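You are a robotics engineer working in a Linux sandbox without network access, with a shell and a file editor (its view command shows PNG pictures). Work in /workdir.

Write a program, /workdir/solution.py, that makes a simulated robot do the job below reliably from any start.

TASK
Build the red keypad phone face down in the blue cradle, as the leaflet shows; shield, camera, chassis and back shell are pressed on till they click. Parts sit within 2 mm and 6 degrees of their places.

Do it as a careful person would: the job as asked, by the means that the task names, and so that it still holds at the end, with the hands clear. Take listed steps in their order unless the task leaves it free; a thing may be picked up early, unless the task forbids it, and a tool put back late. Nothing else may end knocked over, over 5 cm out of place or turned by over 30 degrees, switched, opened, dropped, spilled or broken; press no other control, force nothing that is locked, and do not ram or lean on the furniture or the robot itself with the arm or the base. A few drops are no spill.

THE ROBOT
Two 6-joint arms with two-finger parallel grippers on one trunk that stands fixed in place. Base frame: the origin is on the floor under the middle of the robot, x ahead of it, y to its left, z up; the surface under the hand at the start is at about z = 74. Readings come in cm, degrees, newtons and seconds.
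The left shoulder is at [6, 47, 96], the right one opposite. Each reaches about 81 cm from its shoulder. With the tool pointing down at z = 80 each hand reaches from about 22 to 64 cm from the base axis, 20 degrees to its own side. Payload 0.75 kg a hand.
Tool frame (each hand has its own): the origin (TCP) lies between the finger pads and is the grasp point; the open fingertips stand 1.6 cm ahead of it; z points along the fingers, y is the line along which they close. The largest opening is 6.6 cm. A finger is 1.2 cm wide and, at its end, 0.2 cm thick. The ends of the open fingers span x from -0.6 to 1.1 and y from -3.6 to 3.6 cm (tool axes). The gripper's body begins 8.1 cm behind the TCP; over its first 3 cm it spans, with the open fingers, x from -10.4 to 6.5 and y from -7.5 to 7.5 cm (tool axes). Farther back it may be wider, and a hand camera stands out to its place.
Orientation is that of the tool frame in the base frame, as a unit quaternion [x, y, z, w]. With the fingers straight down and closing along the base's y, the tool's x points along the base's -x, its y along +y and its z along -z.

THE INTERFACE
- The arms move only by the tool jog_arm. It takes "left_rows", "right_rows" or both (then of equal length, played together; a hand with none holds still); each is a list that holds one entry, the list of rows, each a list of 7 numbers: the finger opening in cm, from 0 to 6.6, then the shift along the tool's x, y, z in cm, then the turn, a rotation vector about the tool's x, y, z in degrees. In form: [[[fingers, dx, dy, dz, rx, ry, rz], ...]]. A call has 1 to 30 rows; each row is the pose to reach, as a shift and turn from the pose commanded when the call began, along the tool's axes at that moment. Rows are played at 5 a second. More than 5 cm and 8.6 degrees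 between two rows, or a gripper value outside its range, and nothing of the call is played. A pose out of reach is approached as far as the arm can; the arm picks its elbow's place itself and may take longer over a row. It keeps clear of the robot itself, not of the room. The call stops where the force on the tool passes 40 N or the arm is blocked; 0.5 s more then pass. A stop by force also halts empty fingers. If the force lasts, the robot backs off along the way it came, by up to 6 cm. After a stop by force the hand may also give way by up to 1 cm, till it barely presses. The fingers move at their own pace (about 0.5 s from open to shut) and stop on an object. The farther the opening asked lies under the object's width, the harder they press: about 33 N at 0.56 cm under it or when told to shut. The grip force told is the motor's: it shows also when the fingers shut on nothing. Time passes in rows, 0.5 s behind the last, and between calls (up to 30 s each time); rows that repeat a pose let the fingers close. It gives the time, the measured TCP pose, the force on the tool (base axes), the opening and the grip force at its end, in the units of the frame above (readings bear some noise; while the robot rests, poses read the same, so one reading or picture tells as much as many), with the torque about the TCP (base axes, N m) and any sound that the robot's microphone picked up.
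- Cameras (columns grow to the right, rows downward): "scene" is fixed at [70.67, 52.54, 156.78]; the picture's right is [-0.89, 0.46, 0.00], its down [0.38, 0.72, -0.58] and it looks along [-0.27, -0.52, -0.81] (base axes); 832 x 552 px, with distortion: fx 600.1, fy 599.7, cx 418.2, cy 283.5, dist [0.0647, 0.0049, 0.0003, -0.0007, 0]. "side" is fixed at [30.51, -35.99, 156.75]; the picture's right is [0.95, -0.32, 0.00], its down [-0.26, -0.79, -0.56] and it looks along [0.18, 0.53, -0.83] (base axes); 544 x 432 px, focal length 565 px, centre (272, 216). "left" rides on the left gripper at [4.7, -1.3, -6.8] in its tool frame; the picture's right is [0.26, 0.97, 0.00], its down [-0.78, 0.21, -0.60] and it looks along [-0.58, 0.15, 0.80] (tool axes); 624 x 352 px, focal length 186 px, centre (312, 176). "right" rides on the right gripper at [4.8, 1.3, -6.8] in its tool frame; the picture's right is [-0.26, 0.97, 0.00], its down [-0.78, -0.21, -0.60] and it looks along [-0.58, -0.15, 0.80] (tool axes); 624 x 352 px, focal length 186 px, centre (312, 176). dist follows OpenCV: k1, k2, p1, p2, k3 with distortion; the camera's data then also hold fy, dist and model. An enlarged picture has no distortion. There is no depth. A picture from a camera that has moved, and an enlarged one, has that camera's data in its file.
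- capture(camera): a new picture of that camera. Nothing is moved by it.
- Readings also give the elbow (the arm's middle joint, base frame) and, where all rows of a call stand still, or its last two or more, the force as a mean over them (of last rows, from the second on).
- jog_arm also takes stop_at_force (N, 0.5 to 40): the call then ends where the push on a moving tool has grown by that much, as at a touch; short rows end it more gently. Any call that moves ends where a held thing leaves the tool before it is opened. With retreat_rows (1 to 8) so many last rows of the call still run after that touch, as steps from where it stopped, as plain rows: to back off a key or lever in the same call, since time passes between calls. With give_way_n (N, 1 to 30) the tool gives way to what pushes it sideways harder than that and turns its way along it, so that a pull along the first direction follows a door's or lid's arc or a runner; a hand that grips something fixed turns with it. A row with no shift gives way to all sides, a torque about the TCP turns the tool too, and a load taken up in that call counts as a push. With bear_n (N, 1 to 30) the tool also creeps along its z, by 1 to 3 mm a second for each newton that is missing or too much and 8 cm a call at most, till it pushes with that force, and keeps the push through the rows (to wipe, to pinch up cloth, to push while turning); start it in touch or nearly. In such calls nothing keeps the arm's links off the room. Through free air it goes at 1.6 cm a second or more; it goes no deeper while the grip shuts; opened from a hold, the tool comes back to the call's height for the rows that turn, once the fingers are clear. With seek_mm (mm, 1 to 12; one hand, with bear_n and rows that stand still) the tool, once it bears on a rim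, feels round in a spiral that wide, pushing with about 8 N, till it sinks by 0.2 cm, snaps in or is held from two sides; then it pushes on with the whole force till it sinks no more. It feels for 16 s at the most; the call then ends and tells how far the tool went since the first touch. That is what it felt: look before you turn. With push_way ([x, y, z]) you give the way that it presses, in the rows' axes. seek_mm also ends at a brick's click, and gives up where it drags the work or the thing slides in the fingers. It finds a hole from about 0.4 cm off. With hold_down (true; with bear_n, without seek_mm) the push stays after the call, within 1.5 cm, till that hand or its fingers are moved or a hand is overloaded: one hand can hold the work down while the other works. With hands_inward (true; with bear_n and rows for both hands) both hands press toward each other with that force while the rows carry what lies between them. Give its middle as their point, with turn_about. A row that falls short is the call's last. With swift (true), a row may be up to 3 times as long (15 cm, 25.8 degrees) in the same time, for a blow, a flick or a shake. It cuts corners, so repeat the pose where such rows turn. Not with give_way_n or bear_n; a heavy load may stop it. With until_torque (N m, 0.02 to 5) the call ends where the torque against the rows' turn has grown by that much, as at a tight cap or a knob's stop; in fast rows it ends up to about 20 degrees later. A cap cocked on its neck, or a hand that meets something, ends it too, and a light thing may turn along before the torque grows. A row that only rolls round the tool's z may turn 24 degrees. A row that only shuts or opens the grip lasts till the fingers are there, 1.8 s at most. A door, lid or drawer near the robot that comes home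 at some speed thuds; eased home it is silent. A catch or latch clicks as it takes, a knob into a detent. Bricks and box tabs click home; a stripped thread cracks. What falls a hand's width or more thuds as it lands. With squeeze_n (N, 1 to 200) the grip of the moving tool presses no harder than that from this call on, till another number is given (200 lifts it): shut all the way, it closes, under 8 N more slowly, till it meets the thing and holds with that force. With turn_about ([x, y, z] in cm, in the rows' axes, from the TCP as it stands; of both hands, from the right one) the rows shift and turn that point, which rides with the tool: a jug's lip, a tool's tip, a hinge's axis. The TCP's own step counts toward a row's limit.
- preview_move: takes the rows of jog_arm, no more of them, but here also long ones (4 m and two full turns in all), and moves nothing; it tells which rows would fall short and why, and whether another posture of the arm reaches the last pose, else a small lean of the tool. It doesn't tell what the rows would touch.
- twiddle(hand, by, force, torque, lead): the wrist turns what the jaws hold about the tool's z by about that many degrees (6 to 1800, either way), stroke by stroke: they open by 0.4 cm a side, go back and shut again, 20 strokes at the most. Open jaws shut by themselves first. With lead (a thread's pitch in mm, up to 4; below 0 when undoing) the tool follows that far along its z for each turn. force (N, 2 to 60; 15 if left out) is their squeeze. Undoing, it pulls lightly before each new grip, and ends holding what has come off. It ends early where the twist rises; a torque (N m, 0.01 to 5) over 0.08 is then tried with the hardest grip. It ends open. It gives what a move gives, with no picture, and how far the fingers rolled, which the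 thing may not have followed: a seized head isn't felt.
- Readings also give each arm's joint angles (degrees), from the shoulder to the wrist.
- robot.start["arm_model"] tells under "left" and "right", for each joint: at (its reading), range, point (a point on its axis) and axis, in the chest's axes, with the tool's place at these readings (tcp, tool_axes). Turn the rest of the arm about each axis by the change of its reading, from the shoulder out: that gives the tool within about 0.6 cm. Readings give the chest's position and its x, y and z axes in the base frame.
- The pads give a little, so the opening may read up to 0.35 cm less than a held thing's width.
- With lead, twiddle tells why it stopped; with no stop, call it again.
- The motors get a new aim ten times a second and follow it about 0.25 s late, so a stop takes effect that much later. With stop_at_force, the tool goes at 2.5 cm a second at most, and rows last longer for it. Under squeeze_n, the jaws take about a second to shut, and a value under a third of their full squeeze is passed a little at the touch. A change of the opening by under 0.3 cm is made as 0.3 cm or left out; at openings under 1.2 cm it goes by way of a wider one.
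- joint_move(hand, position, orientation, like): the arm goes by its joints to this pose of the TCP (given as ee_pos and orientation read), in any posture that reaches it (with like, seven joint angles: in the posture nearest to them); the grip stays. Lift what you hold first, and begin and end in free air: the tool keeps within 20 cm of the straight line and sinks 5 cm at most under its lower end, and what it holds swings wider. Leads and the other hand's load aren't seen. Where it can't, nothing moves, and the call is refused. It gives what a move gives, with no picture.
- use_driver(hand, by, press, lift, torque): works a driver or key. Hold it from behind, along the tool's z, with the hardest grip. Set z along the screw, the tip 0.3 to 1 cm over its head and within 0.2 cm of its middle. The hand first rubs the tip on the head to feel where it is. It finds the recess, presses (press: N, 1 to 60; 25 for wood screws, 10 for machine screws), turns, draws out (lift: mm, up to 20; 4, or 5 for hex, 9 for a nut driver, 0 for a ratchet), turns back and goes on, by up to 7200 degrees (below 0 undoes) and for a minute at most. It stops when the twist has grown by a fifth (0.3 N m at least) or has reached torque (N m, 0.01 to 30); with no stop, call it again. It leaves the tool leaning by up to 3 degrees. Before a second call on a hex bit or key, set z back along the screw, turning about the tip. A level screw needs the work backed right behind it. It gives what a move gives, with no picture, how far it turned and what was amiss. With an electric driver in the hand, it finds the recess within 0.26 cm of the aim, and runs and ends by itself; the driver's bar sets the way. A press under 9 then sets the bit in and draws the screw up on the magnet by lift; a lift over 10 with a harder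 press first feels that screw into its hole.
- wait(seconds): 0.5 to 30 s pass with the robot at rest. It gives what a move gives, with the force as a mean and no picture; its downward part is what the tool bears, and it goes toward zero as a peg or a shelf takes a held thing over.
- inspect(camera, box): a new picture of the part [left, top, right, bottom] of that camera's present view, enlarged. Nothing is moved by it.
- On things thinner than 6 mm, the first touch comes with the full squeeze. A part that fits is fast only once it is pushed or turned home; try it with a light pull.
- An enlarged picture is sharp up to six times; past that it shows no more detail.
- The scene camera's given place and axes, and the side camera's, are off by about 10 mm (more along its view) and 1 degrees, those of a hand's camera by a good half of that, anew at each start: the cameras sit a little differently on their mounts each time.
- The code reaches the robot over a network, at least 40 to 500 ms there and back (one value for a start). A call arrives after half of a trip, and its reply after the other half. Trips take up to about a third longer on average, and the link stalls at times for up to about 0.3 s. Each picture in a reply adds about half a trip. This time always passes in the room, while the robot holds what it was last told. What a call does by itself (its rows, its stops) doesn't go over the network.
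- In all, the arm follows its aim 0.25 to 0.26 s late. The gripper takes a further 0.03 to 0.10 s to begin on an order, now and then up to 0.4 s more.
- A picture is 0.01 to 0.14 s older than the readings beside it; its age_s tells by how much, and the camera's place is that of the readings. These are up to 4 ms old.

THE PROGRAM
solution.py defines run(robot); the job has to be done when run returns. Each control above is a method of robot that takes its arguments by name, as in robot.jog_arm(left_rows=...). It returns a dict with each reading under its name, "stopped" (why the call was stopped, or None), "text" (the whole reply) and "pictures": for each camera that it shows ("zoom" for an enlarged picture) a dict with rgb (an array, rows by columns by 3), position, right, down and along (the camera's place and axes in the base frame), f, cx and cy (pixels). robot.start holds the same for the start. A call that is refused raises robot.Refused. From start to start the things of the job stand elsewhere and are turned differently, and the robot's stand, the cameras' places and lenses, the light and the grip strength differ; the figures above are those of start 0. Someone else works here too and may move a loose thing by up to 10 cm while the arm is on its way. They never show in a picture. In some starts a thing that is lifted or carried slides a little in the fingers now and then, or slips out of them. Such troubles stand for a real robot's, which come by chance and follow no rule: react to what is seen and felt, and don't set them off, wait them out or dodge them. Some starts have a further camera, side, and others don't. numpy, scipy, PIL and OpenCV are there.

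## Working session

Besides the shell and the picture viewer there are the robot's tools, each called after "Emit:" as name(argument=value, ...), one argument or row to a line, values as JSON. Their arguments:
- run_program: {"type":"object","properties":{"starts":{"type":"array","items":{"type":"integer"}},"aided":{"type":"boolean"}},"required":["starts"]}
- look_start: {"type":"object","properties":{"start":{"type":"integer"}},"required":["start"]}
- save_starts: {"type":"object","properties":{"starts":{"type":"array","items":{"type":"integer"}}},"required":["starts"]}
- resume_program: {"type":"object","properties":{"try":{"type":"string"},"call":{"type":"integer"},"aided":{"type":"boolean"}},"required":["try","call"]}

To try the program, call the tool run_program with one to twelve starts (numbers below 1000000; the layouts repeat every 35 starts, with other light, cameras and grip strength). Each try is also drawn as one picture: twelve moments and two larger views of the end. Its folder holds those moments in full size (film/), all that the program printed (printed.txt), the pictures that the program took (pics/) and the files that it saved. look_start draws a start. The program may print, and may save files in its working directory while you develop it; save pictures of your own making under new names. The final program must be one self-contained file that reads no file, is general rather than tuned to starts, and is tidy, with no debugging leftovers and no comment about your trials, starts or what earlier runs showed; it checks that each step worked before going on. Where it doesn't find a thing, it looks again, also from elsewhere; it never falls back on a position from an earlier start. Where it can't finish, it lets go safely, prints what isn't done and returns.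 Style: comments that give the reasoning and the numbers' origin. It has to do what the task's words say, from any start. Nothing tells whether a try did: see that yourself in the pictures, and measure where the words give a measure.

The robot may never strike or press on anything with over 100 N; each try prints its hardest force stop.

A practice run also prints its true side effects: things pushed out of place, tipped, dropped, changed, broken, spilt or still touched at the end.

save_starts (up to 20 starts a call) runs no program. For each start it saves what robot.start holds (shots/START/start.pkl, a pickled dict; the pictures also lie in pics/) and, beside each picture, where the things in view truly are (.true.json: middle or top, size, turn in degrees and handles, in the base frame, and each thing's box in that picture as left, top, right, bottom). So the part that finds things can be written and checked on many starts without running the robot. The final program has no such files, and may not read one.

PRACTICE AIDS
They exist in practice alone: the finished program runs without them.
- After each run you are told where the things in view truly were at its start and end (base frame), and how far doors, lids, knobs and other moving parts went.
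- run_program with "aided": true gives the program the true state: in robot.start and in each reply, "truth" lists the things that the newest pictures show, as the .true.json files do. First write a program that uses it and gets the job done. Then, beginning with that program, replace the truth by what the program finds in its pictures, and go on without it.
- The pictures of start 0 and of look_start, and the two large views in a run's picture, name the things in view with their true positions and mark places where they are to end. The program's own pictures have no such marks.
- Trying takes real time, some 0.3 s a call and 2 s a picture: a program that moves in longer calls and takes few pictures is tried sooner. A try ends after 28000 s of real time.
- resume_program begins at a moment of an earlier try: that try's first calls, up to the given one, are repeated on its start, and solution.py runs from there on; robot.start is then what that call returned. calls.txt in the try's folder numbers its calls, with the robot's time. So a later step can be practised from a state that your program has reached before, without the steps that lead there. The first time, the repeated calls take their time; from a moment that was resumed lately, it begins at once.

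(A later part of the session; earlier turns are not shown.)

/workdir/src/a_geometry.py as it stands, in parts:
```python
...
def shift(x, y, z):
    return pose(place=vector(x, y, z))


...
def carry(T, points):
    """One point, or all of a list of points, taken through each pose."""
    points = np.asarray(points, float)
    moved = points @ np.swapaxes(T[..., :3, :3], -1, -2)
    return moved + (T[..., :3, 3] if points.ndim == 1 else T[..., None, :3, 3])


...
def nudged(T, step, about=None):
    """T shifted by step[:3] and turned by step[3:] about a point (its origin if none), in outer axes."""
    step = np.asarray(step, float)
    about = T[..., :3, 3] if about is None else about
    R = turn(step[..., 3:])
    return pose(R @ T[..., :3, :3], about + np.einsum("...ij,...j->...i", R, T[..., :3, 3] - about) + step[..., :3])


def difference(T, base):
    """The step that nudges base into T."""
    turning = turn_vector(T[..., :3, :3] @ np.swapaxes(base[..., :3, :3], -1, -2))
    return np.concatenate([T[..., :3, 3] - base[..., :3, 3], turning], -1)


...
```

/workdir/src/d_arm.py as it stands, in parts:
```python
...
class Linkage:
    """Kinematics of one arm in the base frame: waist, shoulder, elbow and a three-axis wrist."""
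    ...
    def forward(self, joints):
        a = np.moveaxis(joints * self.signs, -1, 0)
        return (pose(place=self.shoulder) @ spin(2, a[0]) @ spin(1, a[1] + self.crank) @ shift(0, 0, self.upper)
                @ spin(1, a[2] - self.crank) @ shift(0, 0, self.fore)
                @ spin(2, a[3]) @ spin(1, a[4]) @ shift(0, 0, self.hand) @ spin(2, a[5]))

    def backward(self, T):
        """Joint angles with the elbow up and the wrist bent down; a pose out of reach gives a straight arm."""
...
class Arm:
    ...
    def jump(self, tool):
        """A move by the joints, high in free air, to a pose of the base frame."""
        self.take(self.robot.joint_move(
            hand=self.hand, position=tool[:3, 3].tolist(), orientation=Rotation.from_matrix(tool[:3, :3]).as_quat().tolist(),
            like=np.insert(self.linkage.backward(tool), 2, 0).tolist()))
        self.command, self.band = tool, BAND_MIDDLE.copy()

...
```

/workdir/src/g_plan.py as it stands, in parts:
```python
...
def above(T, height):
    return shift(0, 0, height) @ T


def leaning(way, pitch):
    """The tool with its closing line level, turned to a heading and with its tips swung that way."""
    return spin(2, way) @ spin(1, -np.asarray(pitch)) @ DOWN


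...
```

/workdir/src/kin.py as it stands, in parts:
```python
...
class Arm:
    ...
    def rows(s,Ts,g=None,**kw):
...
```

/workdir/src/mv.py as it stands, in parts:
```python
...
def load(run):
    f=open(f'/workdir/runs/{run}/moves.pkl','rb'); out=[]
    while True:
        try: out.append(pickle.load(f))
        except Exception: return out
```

```bash
cd /workdir && cat src/b_models.py src/dev.py mk.py src/sheet.py src/mv.py
```

```text
from a_geometry import *

# ------------------------------------------------------------------ models
# Sizes are in cm, measured in enlarged hand-camera pictures from several sides. Each part's origin is under
# its middle, with x toward the phone's top. The scene's origin is on the table under the cradle's middle.

# Colour of a level face in the usual light, and how far its brightness may stray (metal mirrors the room).
PAINTS = {
    "table": ((151, 152, 147), 0.35), "mat": ((128, 150, 165), 0.3), "blue": ((52, 81, 140), 0.3),
    "red": ((137, 47, 42), 0.3), "green": ((48, 85, 55), 0.3), "grey": ((75, 77, 79), 0.3),
    "black": ((33, 33, 33), 0.45), "chip": ((38, 39, 39), 0.4), "key": ((59, 60, 60), 0.4),
    "finger": ((38, 38, 38), 0.5), "white": ((203, 200, 190), 0.3), "label": ((187, 185, 180), 0.3),
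    "yellow": ((187, 156, 32), 0.3), "gold": ((168, 123, 45), 0.35), "orange": ((163, 119, 16), 0.4),
    "brass": ((142, 106, 39), 0.6), "steel": ((135, 134, 127), 0.7), "guide": ((108, 110, 108), 0.6),
    "glass": ((69, 84, 94), 0.4), "scarlet": ((157, 44, 38), 0.3), "leaf": ((41, 115, 55), 0.3),
    "azure": ((47, 89, 164), 0.35), "hole": ((50, 58, 65), 0.8), "lens": ((33, 33, 37), 0.7)}
SIDES = (1, -1)
MAT, STAND, FILM = 0.4, 1.1, 0.003
# The low blocks on the mats that the parts are laid out on: x, y, length, width.
STANDS = {"housing": (6.5, 10.0, 12.6, 4.2), "display": (-6.0, 26.8, 5.2, 2.8), "keypad": (-6.0, 10.0, 4.4, 3.2),
          "earpiece": (-6.0, 20.75, 1.1, 0.7), "microphone": (-6.0, -18.45, 0.9, 0.7), "board": (6.5, -10.0, 11.6, 3.5),
          "shield": (-6.0, -13.35, 2.0, 1.4), "camera": (4.55, -26.25, 1.4, 0.7), "buzzer": (-6.0, -8.25, 1.4, 0.7),
          "chassis": (6.5, 19.0, 12.6, 4.2), "loudspeaker": (4.5, 26.8, 2.2, 0.8), "lamp": (-6.0, 16.05, 1.4, 0.7),
          "battery": (-6.0, -24.2, 5.6, 2.4), "shell": (6.5, -19.0, 12.6, 4.2)}


def block(x, y, long, wide, bottom, top, paint, corner=0, **more):
    return prism(oblong(x, y, long, wide, corner), bottom, top, paint, **more)


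def disc(x, y, across, bottom, top, paint, **more):
    return prism(circle(x, y, across), bottom, top, paint, **more)


def patch(x, y, long, wide, height, paint, **more):
    return marking(oblong(x, y, long, wide), height, paint, **more)


def spot(x, y, across, height, paint, **more):
    return marking(circle(x, y, across), height, paint, **more)


def frame(outer, inner, bottom, top, paint, **more):
    """A wall between two outlines, as convex pieces."""
    return [prism(np.array([outer[k - 1], outer[k], inner[k], inner[k - 1]]), bottom, top, paint, **more)
            for k in range(len(outer))]


def fence(x, y, long, wide, bottom, top, paint, thick=0.16):
    return frame(oblong(x, y, long + 2 * thick, wide + 2 * thick), oblong(x, y, long, wide), bottom, top, paint, trust=0.3)


def ring(x, y, across, bottom, top, paint):
    return frame(circle(x, y, across + 0.32), circle(x, y, across), bottom, top, paint, trust=0.3)


def bench():
    top = 1.39
    solids = [block(0, 0, 16.364, 8.750, 0, top, "blue", 0.572),
              marking(np.array([[8.079, 0], [7.130, 0.921], [7.128, -0.915]]), top, "white")]
    for a in SIDES:
        solids += [block(a * 6.515, 0, 0.491, 3.203, top, top + 0.362, "guide", trust=0.1),
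                   block(1.983, a * 18.215, 23.562, 23.569, 0, MAT, "mat", 0.796),
                   disc(-1.295, a * 7.402, 0.568, MAT, MAT + 0.065, "steel"),
                   disc(12.838, a * 29.041, 0.567, MAT, MAT + 0.067, "steel")]
        for b in SIDES:
            solids += [block(a * 4.613, b * 3.025, 1.211, 0.456, top, top + 0.357, "guide", trust=0.1),
                       disc(a * 7.427, b * 3.601, 0.561, top, top + 0.094, "steel")]
    return solids + [block(*stand, MAT, STAND, "mat", trust=0.15) for stand in STANDS.values()]


def housing():
    floor = 0.134
    return [*frame(oblong(0, 0, 12.4, 5.4, 0.687), oblong(0, 0, 12.0, 5.0, 0.5), 0, 0.347, "red"),
            *frame(oblong(0, 0, 12.0, 5.0), oblong(-2.901, 0, 3.796, 3.998), 0, floor, "red"),
            patch(2.002, 0, 4.473, 3.484, floor, "glass", trust=0.3),
            *fence(2.008, 0, 5.1, 4.1, floor, floor + 0.2, "red"),
            *fence(5.282, 0, 1.0, 1.9, floor, floor + 0.2, "red"),
            *fence(-5.570, 0, 0.8, 1.3, floor, floor + 0.2, "red"),
            *[patch(5.304, 0.201 * k, 0.403, 0.101, floor, "key") for k in range(-2, 3)],
            spot(-5.592, 0, 0.1, floor, "key"),
            *[solid for x, y in ((5.398, 1.915), (-5.401, 1.824)) for solid in (
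                disc(x, y, 0.596, floor, 0.594, "red", trust=0.3),
                prism(circle(x, y, 0.34), 0.6, 1.0, "red", circle(x, y, 0.15), trust=0.1))],
            *[block(a * 4.850, b * 2.448, 0.6, 0.16, floor, 0.586, "red", trust=0.1) for a in SIDES for b in SIDES],
            *[block(a * 5.949, -1.300, 0.16, 0.5, floor, 0.597, "red", trust=0.1) for a in SIDES]]


def display():
    top = 0.407
    return [block(0, 0, 5.0, 4.0, 0, top, "steel"), patch(-1.85, 0, 1.3, 2.202, top, "orange"),
            patch(0.997, 0, 1.205, 2.605, top, "label", trust=0.3)]


def keypad():
    top, dots = 0.556, {(2, 1): "scarlet", (2, -1): "leaf"}
    return [block(0, 0, 4.2, 4.4, 0.173, top, "white"), block(0, 0, 3.7, 3.9, 0, 0.15, "key", trust=0),
            *[spot(0.753 * i, 1.302 * j, 0.398, top, dots.get((i, j), "key")) for i in range(-2, 3) for j in (-1, 0, 1)]]


def earpiece():
    top = 0.4
    return [block(0, 0, 0.9, 1.8, 0, top, "black"), patch(0, 0, 0.617, 0.914, top, "steel"),
            *[patch(0, a * 0.682, 0.618, 0.178, top, "gold") for a in SIDES]]


def microphone():
    top = 0.39
    return [block(0, 0, 0.7, 1.2, 0, top, "azure"), spot(0, 0, 0.436, top, "gold")]


def board():
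    top = 0.091
    holes = ((5.425, 1.915), (-5.405, 1.811))
    return [block(0, 0, 11.4, 4.7, 0, top, "green"),
            *[solid for x, y in holes for solid in (spot(x, y, 0.600, top, "gold"), spot(x, y, 0.38, top + FILM, "hole", trust=0))],
            *fence(4.826, 0.0, 1.273, 1.280, top, top + 0.178, "black"),
            *ring(-4.705, -1.298, 1.275, top, top + 0.170, "black"),
            prism(oblong(-2.789, 0, 1.472, 2.276), top, top + 0.238, "chip", oblong(-2.833, 0, 1.355, 2.125)),
            block(0.707, 0, 2.627, 1.817, top, top + 0.352, "steel", trust=0.5),
            block(-5.435, 0, 0.545, 0.749, top, top + 0.301, "steel", trust=0.3),
            block(3.215, -0.894, 0.390, 1.193, top, top + 0.312, "black", trust=0.3),
            *[patch(3.159, -0.897 + 0.351 * k, 0.336, 0.225, top + 0.341, "gold", trust=0.5) for k in (-1, 0, 1)]]


def shield():
    top = 0.363
    return [block(0, 0, 1.8, 2.6, 0, top, "steel"),
            *[spot(a * 0.501, 0.601 * k, 0.104, top, "black") for a in SIDES for k in (-1.5, -0.5, 0.5, 1.5)]]


def camera():
    body, top = 0.539, 0.975
    return [block(0, 0, 1.2, 1.2, 0, body, "black"), disc(0, 0, 0.807, body, top - 0.1, "black"),
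            disc(0, 0, 0.681, top - 0.1, top, "black", trust=0.3), spot(0, 0, 0.668, top, "steel", trust=0.5),
            spot(0, 0, 0.492, top + FILM, "lens", trust=0.5)]


def buzzer():
    top = 0.324
    return [disc(0, 0, 1.19, 0, top, "brass"), spot(0, 0, 0.827, top, "chip")]


def chassis():
    top = 0.924
    return [block(0, 0, 12.4, 5.4, 0, top, "grey", 0.689), patch(4.809, 0, 1.494, 1.496, top, "hole", trust=0.3),
            patch(0.208, 0, 3.612, 3.010, top, "label"),
            *[patch(2.965, -0.853 + 0.351 * k, 0.315, 0.213, top, "gold") for k in (-1, 0, 1)],
            *fence(0.408, 0, 5.5, 3.7, top, top + 0.127, "grey"),
            *ring(4.704, 1.612, 1.3, top, top + 0.181, "grey"), *ring(-4.293, 0, 2.1, top, top + 0.172, "grey"),
            *[block(x, a * 2.45, 0.6, 0.15, top, top + 0.2, "grey", trust=0.1) for x in (3.42, -4.02) for a in SIDES]]


def loudspeaker():
    top = 0.488
    return [disc(0, 0, 2.0, 0, top, "black"), spot(0, 0, 1.251, top, "steel")]


def lamp():
    top = 0.534
    return [disc(0, 0, 1.2, 0, top, "white"), spot(0, 0, 0.476, top, "yellow")]


def battery():
    top = 0.524
    return [block(0, 0, 5.4, 3.6, 0, top, "yellow"), patch(2.452, 0, 0.396, 3.510, top, "chip"),
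            patch(-1.983, 0, 0.802, 2.757, top, "label"),
            *[patch(2.517, -0.845 + 0.353 * k, 0.363, 0.226, top + FILM, "gold", trust=0.5) for k in (-1, 0, 1)]]


def shell():
    top = 0.750
    return [block(0, 0, 12.4, 5.4, 0, top, "red", 0.700), spot(4.732, 1.615, 0.741, top, "label"),
            spot(4.827, 0, 1.119, top, "steel"), spot(4.818, 0, 0.841, top + FILM, "chip"),
            *[patch(-4.300 + 0.302 * k, 0, 0.100, wide, top, "key") for k, wide in zip(range(-2, 3), (1.0, 1.6, 1.8, 1.6, 1.0))]]


def finger(side=1):
    """The finger on that side of the tool's y axis, in the tool's frame, with the jaws shut."""
    def section(z):
        back = 1.587 - z
        far, near = -0.187 - 0.361 * back, 0.821 + 0.199 * back
        inner, outer = -0.005 + 0.100 * back, 0.165 + 0.439 * back
        return np.array([[far, side * inner, z], [near, side * inner, z], [near, side * outer, z], [far, side * outer, z]])
    return [Solid(section(-2.5), section(1.602), "finger"), Solid(section(-6.0), section(-2.5), "finger", trust=0)]
# dev wrapper: logging, overlays, snapshots, resume
import os
os.environ['OPENBLAS_NUM_THREADS']='1'; os.environ['OMP_NUM_THREADS']='1'
import sys,time,pickle,traceback,functools,json,glob,re
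import h_job,f_scene,d_arm,g_plan
from h_job import *
cv2.setNumThreads(1)
np.set_printoptions(precision=2,suppress=True,linewidth=220)
NAMES={'front housing':'housing','display module':'display','rubber keypad':'keypad','earpiece capsule':'earpiece','blue microphone':'microphone','green main board':'board','processor shield':'shield','camera module':'camera','brass buzzer motor':'buzzer','grey chassis':'chassis','round loudspeaker':'loudspeaker','white torch lamp':'lamp','yellow battery':'battery','red back shell':'shell'}
class G: f=None; calls=0; t=0; n=0; B=None; depth=0; truth={}; stops=[]
def log(*a):
    if G.f: print(f'[{G.calls} {G.t:.0f}]'+' '*G.depth,*a,file=G.f,flush=True)
def fmt(T): return f'({T[0,3]:.2f} {T[1,3]:.2f} {T[2,3]:.2f} h{heading(T):.1f} t{tilt(T):.1f})'
class Proxy:
    def __init__(s,r): s._r=r; s.start=r.start; s.Refused=r.Refused
    def __getattr__(s,n):
        f=getattr(s._r,n)
        def g(**k):
            r=f(**k); G.calls+=1; G.t=r.get('t',G.t)
            if r.get('stopped'): log('STOPPED',r['stopped']); G.stops.append(G.calls)
            extra=[l for l in r['text'].split('\n') if not re.match(r'(t:|left_|right_|chest|left joints|right joints|truth)',l)] if n not in('capture','inspect') else []
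            if extra: log('TEXT',' | '.join(extra)[:400])
            for t in r.get('truth') or []:
                if isinstance(t,dict) and t.get('name') in NAMES: G.truth[NAMES[t['name']]]=t
            return r
        return g
def state(B):
    return dict(parts=[(p.pose,p.grip,p.spread,p.known) for p in B.scene.parts],active=B.active and B.active.hand,
        fitted=[p.name for p in B.fitted],clicked=[p.name for p in B.clicked],
        arms=[{**{k:v for k,v in vars(a).items() if k not in('robot','fingers','held','reply','whole')},'held':a.held and a.held.name} for a in B.arms])
def restore(B,st):
    P={p.name:p for p in B.scene.parts}
    for p,s in zip(B.scene.parts,st['parts']): p.pose,p.grip,p.spread,p.known=s
    for a,s in zip(B.arms,st['arms']): vars(a).update(s); a.held=P.get(s['held'])
    B.active=next((a for a in B.arms if a.hand==st['active']),None); B.fitted={P[n] for n in st['fitted']}; B.clicked={P[n] for n in st['clicked']}
def overlay(S,arm,pic,tool):
    tool=tool@inverse(arm.tool)@arm.tool_at(pic.joints); things=S.things()+arm.riders(tool)
    E=Edges(pic,tool@arm.mount,things,range(len(things)),spacing=5); im=(255*(pic.rgb[...,::-1]/255.)**0.7).astype(np.uint8).copy()
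    if len(E.thing):
        off,m=E.search(3); w=weigh(off,m,np.zeros(len(m)),1.2)[1]
        for p,x in zip(E.pixel,w): cv2.circle(im,tuple(int(16*v) for v in p),12,(0,255,0) if x>.5 else (255,0,255),-1,cv2.LINE_AA,4)
    return im
def pack(p):
    return dict(png=cv2.imencode('.jpg',p.rgb,[cv2.IMWRITE_JPEG_QUALITY,98,cv2.IMWRITE_JPEG_SAMPLING_FACTOR,cv2.IMWRITE_JPEG_SAMPLING_FACTOR_444])[1],f=p.f,centre=p.centre,read_pose=p.read_pose,joints=p.joints)
def unpack(d):
    T=d['read_pose']; p=Picture(dict(rgb=cv2.imdecode(d['png'],1),f=d['f'],cx=d['centre'][0]+.5,cy=d['centre'][1]+.5,right=T[:3,0],down=T[:3,1],along=T[:3,2],position=T[:3,3])); p.joints=d['joints']; return p
def wrap(cls,name,before=None,after=None,indent=True):
    f=getattr(cls,name)
    @functools.wraps(f)
    def g(*a,**k):
        c=before(*a,**k) if before else None; G.depth+=indent
        try: r=f(*a,**k)
        finally: G.depth-=indent
        if after: after(c,r,*a,**k)
        return r
    setattr(cls,name,g)
def install():
    def fit_b(S,arm,pics,tool,doubt,*a): return state(G.B),arm.held and arm.held.grip
    def fit_a(c,r,S,arm,pics,tool,doubt,*a):
        if sys._getframe(2).f_code.co_name=='refind' and S.shares.get(sys._getframe(2).f_locals['part'],0)<sys._getframe(2).f_locals['share']+0.08: return
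        G.n+=1; near=[p for p in S.parts if p in S.shares and length(p.centre()-r[:3,3])<7]
        log(f'fit#{G.n} {arm.hand[0]} agr{S.agreement:.2f} inn',difference(r,arm.tool),' '.join(f'{p.name[:5]}{S.shares[p]:.2f}' for p in near),*(('grip',difference(arm.held.grip,c[1])) if arm.held else ()))
        im=np.hstack([overlay(S,arm,p,r) for p in pics]); arm.riders(r)
        cv2.imwrite(f'look/{G.n:03}.jpg',cv2.putText(im,str(G.n),(4,16),0,.55,(0,255,255)),[cv2.IMWRITE_JPEG_QUALITY,88])
        pickle.dump(dict(state=c[0],hand=arm.hand,pics=[pack(p) for p in pics],tool=tool,doubt=doubt,out=r),open(f'look/{G.n:03}.pkl','wb'))
    wrap(Scene,'fit',fit_b,fit_a)
    def rest_a(c,r,bd,part,spot,relief):
        log('resting',part.name,spot,' '.join(f'{v:.2f}{fmt(T)}' for v,T,_ in r[:3]))
        G.n+=1; pickle.dump(dict(state=state(G.B),hand=G.B.active.hand,pics=[pack(bd.picture)],part=part.name,spot=spot),open(f'look/{G.n:03}r.pkl','wb'))
    wrap(Backdrop,'resting',None,rest_a)
    wrap(Scene,'find',None,lambda c,r,S,arm,p,w,*a: log('find',p.name,r,fmt(p.pose)))
    wrap(Scene,'refind',lambda S,a,p,*x: p.pose,lambda c,r,S,a,p,*x: log('refind',p.name,difference(p.pose,c)) if c is not p.pose else None)
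    wrap(h_job,'calibrate_mount',None,lambda c,r,arm: log('mount',round(r,2),difference(arm.mount,arm.read_mount)))
    wrap(Builder,'hunt',lambda B,p: log('hunt',p.name))
    def pick_b(B,arm,p,g):
        pickle.dump(state(B),open(f'state_{G.calls}.pkl','wb')); t=p.pose@g; log('PICK',p.name,fmt(p.pose),arm.hand,f'lean{180-tilt(t):.0f} camlow{t[2,0]<0} room{float(arm.room(t)):.1f} tip',carry(g,TIP),f'z{carry(g,TIP_CORNERS)[:,2].min():.2f} w{grip_width(p,g):.2f}')
    wrap(Builder,'pick',pick_b,lambda c,r,B,arm,p,g: log('picked',r,'gap',arm.gap,*(('vs plan',difference(inverse(p.grip),g)) if arm.held else ())))
    def put_a(c,r,B,arm,p,place,precise): log('put done',r,p.known,fmt(p.pose),'off',difference(p.pose,p.twin(place(),p.pose)))
    wrap(Builder,'put',lambda B,arm,p,place,precise: log('PUT',p.name,fmt(place()),precise,f'room{float(arm.room(place()@inverse(p.grip))):.1f}'),put_a)
    wrap(Builder,'press',lambda B,p: (pickle.dump(state(B),open(f'state_{G.calls}.pkl','wb')),log('PRESS',p.name)),lambda c,r,B,p: log('pressed',p in B.clicked,'off',difference(p.pose,p.twin(p.goal(),p.pose))))
    wrap(Arm,'edge',lambda a,pt,goal,*x: goal-carry(a.tool,pt),lambda c,r,a,pt,goal,*x: log('edge want',c,'miss',carry(a.tool,pt)-goal,'F',a.reply[a.hand+'_ft_force']))
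    wrap(Arm,'straight',None,lambda c,r,a,T,*x,**k: log('straight miss',difference(a.tool,T),'band',a.band-BAND_MIDDLE))
    wrap(Arm,'grip',None,lambda c,r,a,o,*x,**k: log('grip',round(float(o),2),'gap',a.gap,'force',a.reply[a.hand+'_grasp_force']))
    def jog_a(c,r,a,cmds,**k):
        pickle.dump(dict(call=G.calls,hand=a.hand,t=G.t,before=c[0],cmd0=a.linkage.backward(c[1]),band=c[2],cmds=a.linkage.backward(cmds),after=a.joints,ok=r,opt=k,why=sys._getframe(2).f_code.co_name,F=a.reply[a.hand+'_ft_force'],held=a.held and a.held.name),G.moves); G.moves.flush()
    G.moves=open('moves.pkl','wb'); wrap(Arm,'jog',lambda a,*x,**k:(a.joints,a.command,a.band.copy()),jog_a,False)
    def part_b(B,p):
        log('=====',p.name); pickle.dump(state(B),open(f'state_{G.calls}.pkl','wb'))
    wrap(Builder,'fit',part_b)
def main(robot,script,resume=None):
    os.makedirs('look',exist_ok=True); G.f=open('log.txt','w'); install(); t0=time.time()
    P=Proxy(robot)
    if resume: P.start=pickle.load(open(os.path.dirname(resume)+'/start.pkl','rb'))
    pickle.dump(dict(P.start),open('start.pkl','wb'))
    B=G.B=Builder(P)
    if resume:
        restore(B,pickle.load(open(resume,'rb'))); G.calls=int(re.findall(r'state_(\d+)',resume)[0])
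    try: script(B)
    except Exception: print(''.join(traceback.format_exc().splitlines(True)[-5:])[-500:]); log(traceback.format_exc())
    pickle.dump(state(B),open(f'state_{G.calls}.pkl','wb'))
    print(f'calls {G.calls} t {G.t:.0f} real {time.time()-t0:.0f} cpu {time.process_time():.0f} stops {G.stops} fitted {len(B.fitted)}')
def layout_truth(s):
    T={}
    for f in glob.glob(f'/workdir/shots/{s%35}/pics/*.true.json'):
        for t in json.load(open(f))['things']:
            if t['name'] in NAMES: T[NAMES[t['name']]]=t
    h=T['housing']['centre']; o=np.array([min((46.5,51.5),key=lambda v:abs(v+6.5-h[0])),min((12,7,2,-3),key=lambda v:abs(v+10-h[1])),74])
    return T,o
def compare(B):
    T,o=layout_truth(int(re.findall(r'start(\d+)',os.getcwd())[0])); bad=[]
    for p in B.scene.parts:
        if p.name not in T: continue
        t=T[p.name]; d=p.centre()-(np.array(t['centre'])-o); dy=wrapped(heading(p.pose)-t['yaw']-90,p.period) if p.period else 0
        line=f"{p.name} {p.known} d{d} yaw{dy:.0f} tilt{tilt(p.pose):.0f}/{t['tilt']}"; log(line)
        if not p.known or length(d)>.2 or abs(tilt(p.pose)-t['tilt'])>4 or abs(dy)>3: bad.append(line)
    print('survey:',bad or 'ok')
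# usage: mk.py FIRST LAST [state.pkl]  -> dev stub that fits parts FIRST..LAST-1
import sys,os
a,b=sys.argv[1:3]; r=os.path.abspath(sys.argv[3]) if len(sys.argv)>3 else None
open('/workdir/solution.py','w').write(f'''import sys; sys.path.insert(0,'/workdir/src')
import dev
def script(B):
    if {r is None}:
        B.survey(); dev.compare(B)
    for p in B.scene.parts[{a}:{b}]: B.fit(p)
def run(robot): dev.main(robot,script,{r!r})
''')
import sys,cv2; sys.path.insert(0,'/workdir/src')
from plot import grid
import glob,numpy as np
d=glob.glob(f'/workdir/runs/{sys.argv[1]}')[0]; half=[a for a in sys.argv[2:] if a in('z','w')]
ims=[cv2.imread(f'{d}/look/{int(n):03}.jpg') for n in sys.argv[2:] if n not in('z','w')]
if half: ims=[cv2.putText(i[:,-624:].copy() if half[0]=='z' else i[:,:624].copy(),n,(4,40),0,.55,(0,255,255)) for i,n in zip(ims,[a for a in sys.argv[2:] if a not in half])]
grid(ims,2 if half else 1,'/workdir/v/a.png')
import pickle,numpy as np
np.set_printoptions(precision=2,suppress=True,linewidth=220)
def load(run):
    f=open(f'/workdir/runs/{run}/moves.pkl','rb'); out=[]
    while True:
        try: out.append(pickle.load(f))
        except Exception: return out
```

```bash
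cd /workdir && cat > /tmp/fk.py <<'E'
import sys; sys.path.insert(0,'/workdir/src')
from h_job import *
from mv import load
import pickle
st=pickle.load(open('runs/016_start0/start.pkl','rb'))
for hand in('left','right'):
    L=Linkage(st,hand); rows=[];Fs=[]
    for run in('016_start0','017_start0','018_start0','019_start0'):
        for m in load(run):
            if m['hand']!=hand or not m['ok'] or 'bear_n' in m['opt']: continue
            q=m['after']; lag=m['cmds'][-1]-q
            if abs(lag).max()>3.5: continue
            J=difference(L.forward(q+0.01*np.eye(6)),L.forward(q))/0.01  # per deg: cm,deg
            J=J.T*np.r_[[0.01/np.radians(1)]*3,[1]*3][:,None]
            A=np.linalg.inv(J.T)[:3]
            up=np.sin(np.radians(q[1]+L.crank)); fo=np.sin(np.radians(q[1]+q[2]))
            rows.append(np.c_[A*np.radians(lag),A,A[:,1]*up,A[:,1]*fo,A[:,2]*fo]); Fs.append(m['F'])
    X=np.vstack(rows); y=np.concatenate(Fs); c=np.linalg.lstsq(X,y,rcond=None)[0]
    print(hand,len(rows),'K',c[:6],'rest',c[6:],'res',(X@c-y).reshape(-1,3).std(0),y.reshape(-1,3).std(0))
E
python3 /tmp/fk.py; grep -h -o "agr[0-9.]*" runs/01[5-8]*/log.txt | cut -c4- | sort -n | awk '{a[NR]=$1} END{for(i=1;i<=12;i++)printf "%s ",a[i]; print "... median",a[int(NR/2)],NR}'; grep -A12 "PRESS" runs/018_start0/log.txt | cut -c1-170 | head -50
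```

```text
0.53 0.54 0.59 0.59 0.60 0.61 0.61 0.62 0.62 0.62 0.63 0.63 ... median 0.74 281
[650 839]  PRESS shield
[653 845]   fit#17 l agr0.77 inn [-0.02  0.02 -0.01 -0.02 -0.13  0.04] housi0.75 micro0.85 board0.81 shiel0.84
[654 848]   straight miss [ 0.01  0.01 -0.05 -0.27 -0.27  0.03] band [-0.13 -0.02 -0.3   0.16  0.29 -0.31]
[655 850]   edge want [-0.01 -0.   -0.65] miss [-0.03 -0.11 -0.24] F [1.6, -1.5, 0.7]
[656 851]   edge want [ 0.03  0.11 -0.16] miss [-0.19  0.14 -0.13] F [1.6, -2.6, 0.6]
[657 852]   edge want [ 0.19 -0.14  0.13] miss [-0.06  0.1   0.07] F [-4.3, 2.7, 0.1]
[658 853]   edge want [ 0.06 -0.1  -0.07] miss [ 0.05 -0.04  0.03] F [-0.2, -0.7, 1.5]
[659 854]   edge want [-0.05  0.04 -0.23] miss [-0.08  0.07 -0.07] F [2.4, -2.5, 7.3]
[660 857]    TEXT heard: snap
[660 857]   grip 0.0 gap 0.0 force 22.4
[661 860]   grip 0.0 gap 0.0 force 22.7
[662 862]   grip 0.0 gap 0.0 force 22.4
[663 864]   straight miss [-0.13 -0.   -1.31 -0.24  0.18 -0.19] band [-0.2  -1.3  -0.54 -0.17  1.96  0.18]
--
[771 1016]  PRESS camera
[775 1027]   fit#41 l agr0.73 inn [ 0.03 -0.04  0.03 -0.03  0.11  0.16] camer0.54
[776 1030]   straight miss [-0.24  0.12 -1.34  0.48  1.09  0.02] band [-0.26 -0.65 -0.75 -0.5   1.8   0.46]
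[777 1032]   edge want [ 0.27 -0.14  0.63] miss [0.04 0.14 0.05] F [-7.5, 4.5, 0.0]
[778 1033]   edge want [-0.04 -0.14 -0.45] miss [ 0.01  0.02 -0.13] F [-4.3, 3.5, 0.5]
[779 1034]   edge want [-0.01 -0.02 -0.07] miss [-0.01 -0.01 -0.  ] F [1.8, -0.3, 1.0]
[780 1037]    TEXT heard: snap
[780 1037]   grip 0.0 gap 0.0 force 19.1
[781 1040]   grip 0.0 gap 0.0 force 18.8
[782 1042]   grip 0.0 gap 0.0 force 19.0
[783 1045]   straight miss [-0.35  0.21 -0.84  0.73  0.68  0.45] band [-0.24 -1.55 -1.32 -0.14  1.66  0.06]
[784 1046]   grip 6.6 gap 6.59 force 0.0
[786 1046]   fit#42 l agr0.71 inn [ 0.01  0.03 -0.03 -0.2   0.06 -0.23] board0.73 camer0.61Traceback (most recent call last):
  File "/tmp/fk.py", line 9, in <module>
    for m in load(run):
             ~~~~^^^^^
  File "/workdir/src/mv.py", line 4, in load
    f=open(f'/workdir/runs/{run}/moves.pkl','rb'); out=[]
FileNotFoundError: [Errno 2] No such file or directory: '/workdir/runs/016_start0/moves.pkl'
```

```bash
cd /workdir && sed -i "s/for run in('016_start0','017_start0',/for run in('017_start0',/" /tmp/fk.py && ls runs/01[789]*/moves.pkl && python3 /tmp/fk.py; grep -E "^PRESS|heard" runs/018_start0/printed.txt | head
```

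```text
runs/017_start0/moves.pkl
runs/018_start0/moves.pkl
PRESS shield 10 [-0.05  0.05 -0.13] t: 856.9
heard: snap
PRESS shield 18 [-0.   -0.   -0.15] t: 859.6
PRESS shield 26 [ 0.02 -0.04 -0.17] t: 862.3
PRESS camera 10 [ 0.2  -0.22 -0.24] t: 1037.1
heard: snap
PRESS camera 18 [ 0.26 -0.26 -0.26] t: 1039.8
PRESS camera 26 [ 0.4  -0.41 -0.31] t: 1042.5Traceback (most recent call last):
  File "/tmp/fk.py", line 9, in <module>
    for m in load(run):
             ~~~~^^^^^
  File "/workdir/src/mv.py", line 4, in load
    f=open(f'/workdir/runs/{run}/moves.pkl','rb'); out=[]
FileNotFoundError: [Errno 2] No such file or directory: '/workdir/runs/019_start0/moves.pkl'
```

```bash
cd /workdir && sed -i "s/,'019_start0')/)/" /tmp/fk.py && python3 /tmp/fk.py
```

```text
left 338 K [-16.35 -30.35 -43.46  -1.51   5.88  -7.56] rest [-0.35  0.17 -0.21  0.36  0.13  0.34 -1.73  0.4   0.11] res [1.54 1.3  1.52] [2.76 2.37 1.96]
right 37 K [-72.08 -17.7  -43.77 -24.82  54.23  40.49] rest [  0.18 -12.95  -7.97   2.15  -1.11  -0.25  -0.37  12.36   7.06] res [1.5  2.05 1.95] [2.16 2.88 2.1 ]
```

```bash
cd /workdir && cat > solution.py <<'E'
import sys; sys.path.insert(0,'/workdir/src')
from h_job import *
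import pickle
def run(robot):
    out=[]
    for hand,s in (('left',1),('right',-1)):
        a=Arm(robot,hand); a.opening=0
        T=shift(28,48*s,84)@leaning(180,-20)
        a.jump(T)
        def rec():
            r=a.reply; out.append((hand,a.linkage.backward(a.command),a.joints,r[hand+'_ft_force'],r[hand+'_torque'],r['stopped']))
        a.jog(above(T,-np.linspace(1,6,6))); rec()
        for k in range(14):
            a.jog(above(a.command,-np.array([.2,.4]))); rec()
            if a.reply[hand+'_ft_force'][2]>17: break
        C=a.command
        for st in ([.4,0,0,0,0,0],[0,.4,0,0,0,0],[0,-.4,0,0,0,0],[0,0,0,2,0,0],[0,0,0,-2,0,0],[0,0,0,0,2,0],[0,0,0,0,-2,0],[0,0,0,0,0,3]):
            a.jog(nudged(C,np.array([st],float))); rec()
        a.jog(above(C,np.array([1,2,4,6,8.])))
    pickle.dump(out,open('o.pkl','wb')); pickle.dump(dict(robot.start),open('start.pkl','wb'))
E
```

```text
(no output)
```

Emit:
run_program(
  starts=[0],
)

```text
start 0: the program crashed; ended at 0 s after 1 calls; force stops 0; side effects: none; picture: runs/020_start0/film.png
truly, at the start (base frame, cm): front housing middle [53.0, 22.0, 75.6], turned -90.0 degrees; display module middle [40.3, 38.5, 75.3], turned -90.0 degrees; rubber keypad middle [40.5, 22.0, 75.4], turned -90.0 degrees; earpiece capsule middle [44.2, 27.2, 74.6], turned -84.0 degrees; blue microphone middle [39.7, -5.8, 74.6], turned -101.0 degrees; green main board middle [53.0, 2.0, 75.3], turned -90.0 degrees; brass buzzer motor middle [44.9, 3.8, 74.6], turned -85.0 degrees; round loudspeaker middle [49.7, 37.2, 74.7], turned -84.0 degrees; white torch lamp middle [39.9, 31.5, 74.7], turned -92.0 degrees; yellow battery middle [40.3, -12.4, 75.4], turned -86.0 degrees; processor shield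 middle [40.5, -1.3, 75.3], turned -90.0 degrees; camera module middle [54.1, -15.0, 74.9], turned -112.0 degrees; grey chassis middle [53.0, 31.0, 75.7], turned -90.0 degrees; red back shell middle [53.0, -7.0, 75.5], turned -90.0 degrees; stage clip middle [40.3, -26.0, 75.8], turned -90.0 degrees; microscope column middle [57.0, -24.8, 83.3], turned -90.0 degrees
truly, at the end (base frame, cm): front housing middle [53.0, 22.0, 75.6], turned -90.0 degrees; display module middle [40.3, 38.5, 75.3], turned -90.0 degrees; rubber keypad middle [40.5, 22.0, 75.4], turned -90.0 degrees; earpiece capsule middle [44.2, 27.2, 74.6], turned -84.0 degrees; blue microphone middle [39.7, -5.8, 74.6], turned -101.0 degrees; green main board middle [53.0, 2.0, 75.3], turned -90.0 degrees; brass buzzer motor middle [44.9, 3.8, 74.6], turned -85.0 degrees; round loudspeaker middle [49.7, 37.2, 74.7], turned -84.0 degrees; white torch lamp middle [39.9, 31.5, 74.7], turned -92.0 degrees; yellow battery middle [40.3, -12.4, 75.4], turned -86.0 degrees; processor shield middle [40.5, -1.3, 75.3], turned -90.0 degrees; camera module middle [54.1, -15.0, 74.9], turned -112.0 degrees; grey chassis middle [53.0, 31.0, 75.7], turned -90.0 degrees; red back shell middle [53.0, -7.0, 75.5], turned -90.0 degrees; stage clip middle [40.3, -26.0, 75.8], turned -90.0 degrees; microscope column middle [57.0, -24.8, 83.3], turned -90.0 degrees
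Traceback (most recent call last):
  File "solution.py", line 9, in run
    a.jump(T)
    ~~~~~~^^^
  File "/workdir/src/d_arm.py", line 192, in jump
    self.take(self.robot.joint_move(
              ~~~~~~~~~~~~~~~~~~~~~^
Refused: it found no way there; nothing moved
```

```bash
cd /workdir && sed -i "s/T=shift(28,48\*s,84)@leaning(180,-20)/T=shift(31,2*s,84)@leaning(180-55*s,-20)/; s/a.jog(above(C,np.array(\[1,2,4,6,8.\])))/a.jog(above(C,np.array([1,2,4,6,8.,12,16]))); a.jump(Builder.parking(a))/; s/a.jump(T)/a.jump(above(T,10)); a.jump(T)/" solution.py && sed -i "s/^    out=\[\]/    out=[]; b=Arm(robot,'right'); b.jump(Builder.parking(b))/" solution.py
```

```text
(no output)
```

Emit:
run_program(
  starts=[0],
)

```text
start 0: the program ran to its end; ended at 55 s after 41 calls; force stops 0; side effects: none; picture: runs/021_start0/film.png
truly, at the start (base frame, cm): front housing middle [53.0, 22.0, 75.6], turned -90.0 degrees; display module middle [40.3, 38.5, 75.3], turned -90.0 degrees; rubber keypad middle [40.5, 22.0, 75.4], turned -90.0 degrees; earpiece capsule middle [44.2, 27.2, 74.6], turned -84.0 degrees; blue microphone middle [39.7, -5.8, 74.6], turned -101.0 degrees; green main board middle [53.0, 2.0, 75.3], turned -90.0 degrees; brass buzzer motor middle [44.9, 3.8, 74.6], turned -85.0 degrees; round loudspeaker middle [49.7, 37.2, 74.7], turned -84.0 degrees; white torch lamp middle [39.9, 31.5, 74.7], turned -92.0 degrees; yellow battery middle [40.3, -12.4, 75.4], turned -86.0 degrees; processor shield middle [40.5, -1.3, 75.3], turned -90.0 degrees; camera module middle [54.1, -15.0, 74.9], turned -112.0 degrees; grey chassis middle [53.0, 31.0, 75.7], turned -90.0 degrees; red back shell middle [53.0, -7.0, 75.5],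 turned -90.0 degrees; stage clip middle [40.3, -26.0, 75.8], turned -90.0 degrees; microscope column middle [57.0, -24.8, 83.3], turned -90.0 degrees
truly, at the end (base frame, cm): front housing middle [53.0, 22.0, 75.6], turned -90.0 degrees; display module middle [40.3, 38.5, 75.3], turned -90.0 degrees; rubber keypad middle [40.5, 22.0, 75.4], turned -90.0 degrees; earpiece capsule middle [44.2, 27.2, 74.6], turned -84.0 degrees; blue microphone middle [39.7, -5.8, 74.6], turned -101.0 degrees; green main board middle [53.0, 2.0, 75.3], turned -90.0 degrees; brass buzzer motor middle [44.9, 3.8, 74.6], turned -85.0 degrees; round loudspeaker middle [49.7, 37.2, 74.7], turned -84.0 degrees; white torch lamp middle [39.9, 31.5, 74.7], turned -92.0 degrees; yellow battery middle [40.3, -12.4, 75.4], turned -86.0 degrees; processor shield middle [40.5, -1.3, 75.3], turned -90.0 degrees; camera module middle [54.1, -15.0, 74.9], turned -112.0 degrees; grey chassis middle [53.0, 31.0, 75.7], turned -90.0 degrees; red back shell middle [53.0, -7.0, 75.5], turned -90.0 degrees; stage plate middle [40.5, -40.0, 74.9], turned -90.0 degrees; stage clip middle [40.3, -31.5, 75.8], turned -90.0 degrees
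```

```bash
cd /workdir && cat > /tmp/fk2.py <<'E'
import sys; sys.path.insert(0,'/workdir/src')
from h_job import *
import pickle
np.set_printoptions(precision=2,suppress=True,linewidth=220)
st=pickle.load(open('runs/021_start0/start.pkl','rb')); o=pickle.load(open('runs/021_start0/o.pkl','rb'))
for hand in('left','right'):
    L=Linkage(st,hand); X=[];Y=[]
    for h,c,q,F,T,s in o:
        if h!=hand: continue
        J=difference(L.forward(q+0.01*np.eye(6)),L.forward(q))/0.01
        J=J.T*np.r_[[0.01/np.radians(1)]*3,[1]*3][:,None]
        tau=J.T@np.r_[F,T]; X.append(c-q); Y.append(tau)
        if hand=='left': print(carry(L.forward(q),TIP),F,'lag',c-q,'tau',tau)
    X=np.array(X);Y=np.array(Y)
    print(hand,[ (round(float(np.polyfit(X[:,j],Y[:,j],1)[0]),3),round(float(np.corrcoef(X[:,j],Y[:,j])[0,1]),2)) for j in range(6)])
E
python3 /tmp/fk2.py
```

```text
[31.34  1.45 76.38] [1.0, -0.8, 1.5] lag [-0.09 -0.22  0.07  0.08 -0.45 -0.14] tau [-0.31 -0.86 -0.77 -0.02 -0.18  0.05]
[31.33  1.48 75.95] [0.2, -0.2, 1.4] lag [-0.09 -0.21 -0.02  0.09 -0.37 -0.15] tau [-0.05 -0.67 -0.41 -0.02 -0.04  0.  ]
[31.28  1.51 75.55] [-0.2, 0.5, 1.9] lag [-0.11 -0.19 -0.03 -0.04 -0.49 -0.11] tau [-0.05 -0.78 -0.24  0.01  0.07  0.02]
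[31.31  1.51 75.1 ] [-0.5, 0.5, 1.3] lag [-0.07 -0.28  0.02 -0.06 -0.45 -0.07] tau [ 0.05 -0.42  0.02  0.07  0.16  0.05]
[31.28  1.56 74.6 ] [-1.1, -0.1, 1.5] lag [-0.12 -0.35 -0.07  0.2  -0.35 -0.33] tau [ 0.48 -0.57 -0.14  0.12  0.08  0.04]
[31.28  1.55 74.54] [-2.0, 4.5, 8.4] lag [-0.12  0.08 -0.07  0.12 -0.79 -0.25] tau [-0.23 -3.11 -0.18 -0.05  0.59 -0.  ]
[31.28  1.54 74.53] [-5.6, 10.8, 17.4] lag [-0.13  0.59 -0.08  0.03 -1.28 -0.15] tau [-0.19 -6.19  0.28 -0.01  1.45  0.02]
[31.29  1.53 74.53] [-9.9, 14.8, 17.1] lag [-0.52  0.86 -0.67  0.14 -0.9  -0.5 ] tau [ 0.76 -4.98  2.51  0.17  2.41 -0.  ]
[31.32  1.56 74.52] [-5.0, 6.9, 20.1] lag [-0.3   0.24  0.5   0.15 -1.1  -0.26] tau [ 0.42 -8.34 -1.99  0.08  0.51  0.07]
[31.28  1.53 74.52] [-10.6, 20.9, 22.2] lag [ 0.05  1.01 -0.99  0.22 -0.85 -0.25] tau [-0.43 -6.5   3.32 -0.03  3.16 -0.01]
[31.23  1.55 74.45] [-7.9, 12.0, 15.8] lag [-0.08  0.77 -0.91 -0.29  0.28  0.09] tau [ 0.6  -5.2   1.31  0.15  1.71 -0.01]
[31.45  1.53 74.54] [-6.8, 15.3, 24.8] lag [-0.04  0.57 -0.1   0.77 -1.12 -0.82] tau [-0.84 -9.03  0.05 -0.12  1.7   0.03]
[31.3   1.44 74.59] [-5.2, 9.8, 13.0] lag [-0.1   0.8  -0.6   0.24 -0.09 -0.22] tau [-0.04 -4.42  0.8  -0.07  1.28 -0.06]
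[31.38  1.63 74.44] [-9.9, 15.7, 22.5] lag [ 0.04  0.56 -0.32 -0.56 -0.87  0.24] tau [ 0.44 -7.49  1.42  0.15  2.2   0.05]
[31.34  1.6  74.46] [-4.8, 10.9, 14.3] lag [-0.09  0.71 -0.74  0.26 -0.11  0.26] tau [-0.53 -4.89  0.79 -0.14  1.35 -0.04]
left [(-1.701, -0.51), (-4.757, -0.76), (-2.78, -0.89), (-0.225, -0.65), (-0.589, -0.25), (-0.015, -0.11)]
right [(-1.223, -0.45), (-5.086, -0.87), (-3.093, -0.88), (-0.077, -0.34), (-2.206, -0.75), (0.023, 0.29)]
```

```bash
cd /workdir && cat > /tmp/lag.py <<'E'
import sys; sys.path.insert(0,'/workdir/src')
from h_job import *
from mv import load
import pickle
st=pickle.load(open('runs/016_start0/start.pkl','rb'))
for hand in('left','right'):
    L=Linkage(st,hand); D=[]
    for run in sys.argv[1:]:
        for m in load(run):
            if m['hand']!=hand or not m['ok'] or m['opt'] or m['why']!='follow' or len(m['cmds'])<4: continue
            q=m['after']; lag=m['cmds'][-1]-q; way=m['cmds'][-1]-m['cmds'][-3]
            if abs(lag).max()>5: continue
            D.append((q,lag,way))
    q,lag,way=map(np.array,zip(*D))
    up=np.sin(np.radians(q[:,1]+L.crank)); fo=np.sin(np.radians(q[:,1]+q[:,2]))
    for j in range(6):
        s=f'{hand} j{j} '
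        for sg in(1,-1):
            k=way[:,j]*sg>0.2
            if k.sum()>2:
                x=(up+fo)[k]; c=np.polyfit(x-1.6,lag[k,j],1); s+=f' | {sg:+} n{k.sum()} mean {lag[k,j].mean():.2f} sd {lag[k,j].std():.2f} fit {c} res {(np.polyval(c,x-1.6)-lag[k,j]).std():.2f}'
        print(s)
E
python3 /tmp/lag.py 017_start0 018_start0
```

```text
left j0  | +1 n20 mean 0.05 sd 0.10 fit [-0.09  0.06] res 0.10 | -1 n18 mean -0.28 sd 0.14 fit [-0.24 -0.3 ] res 0.11
left j1  | +1 n58 mean -0.67 sd 0.59 fit [-1.34 -0.53] res 0.55 | -1 n58 mean -3.04 sd 0.65 fit [-1.87 -3.03] res 0.45
left j2  | +1 n31 mean -0.08 sd 0.62 fit [ 0.55 -0.04] res 0.60 | -1 n56 mean -0.71 sd 0.43 fit [-0.72 -0.63] res 0.42
left j3  | +1 n22 mean 0.07 sd 0.21 fit [-0.29  0.1 ] res 0.20 | -1 n27 mean -0.22 sd 0.22 fit [ 0.2 -0.2] res 0.21
left j4  | +1 n58 mean 0.65 sd 0.71 fit [-0.25  0.67] res 0.71 | -1 n54 mean 0.22 sd 0.68 fit [1.32 0.17] res 0.65
left j5  | +1 n40 mean 0.11 sd 0.28 fit [0.07 0.1 ] res 0.28 | -1 n31 mean -0.24 sd 0.25 fit [-0.13 -0.24] res 0.25
right j0  | +1 n3 mean 0.15 sd 0.00 fit [0.07 0.13] res 0.00 | -1 n3 mean -0.02 sd 0.07 fit [-0.   -0.02] res 0.07
right j1  | +1 n7 mean -0.44 sd 0.19 fit [-0.43 -0.34] res 0.19 | -1 n9 mean -2.34 sd 0.92 fit [-1.26 -2.38] res 0.66
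right j2  | +1 n8 mean 0.15 sd 0.25 fit [0.06 0.15] res 0.25 | -1 n6 mean -0.57 sd 0.28 fit [ 2.22 -1.09] res 0.26
right j3 
right j4  | +1 n9 mean 0.07 sd 0.19 fit [-0.09  0.07] res 0.18 | -1 n7 mean -0.35 sd 0.33 fit [-1.38 -0.04] res 0.33
right j5  | +1 n6 mean 0.22 sd 0.25 fit [-0.17  0.22] res 0.24 | -1 n5 mean -0.21 sd 0.18 fit [-0.23 -0.2 ] res 0.14
```

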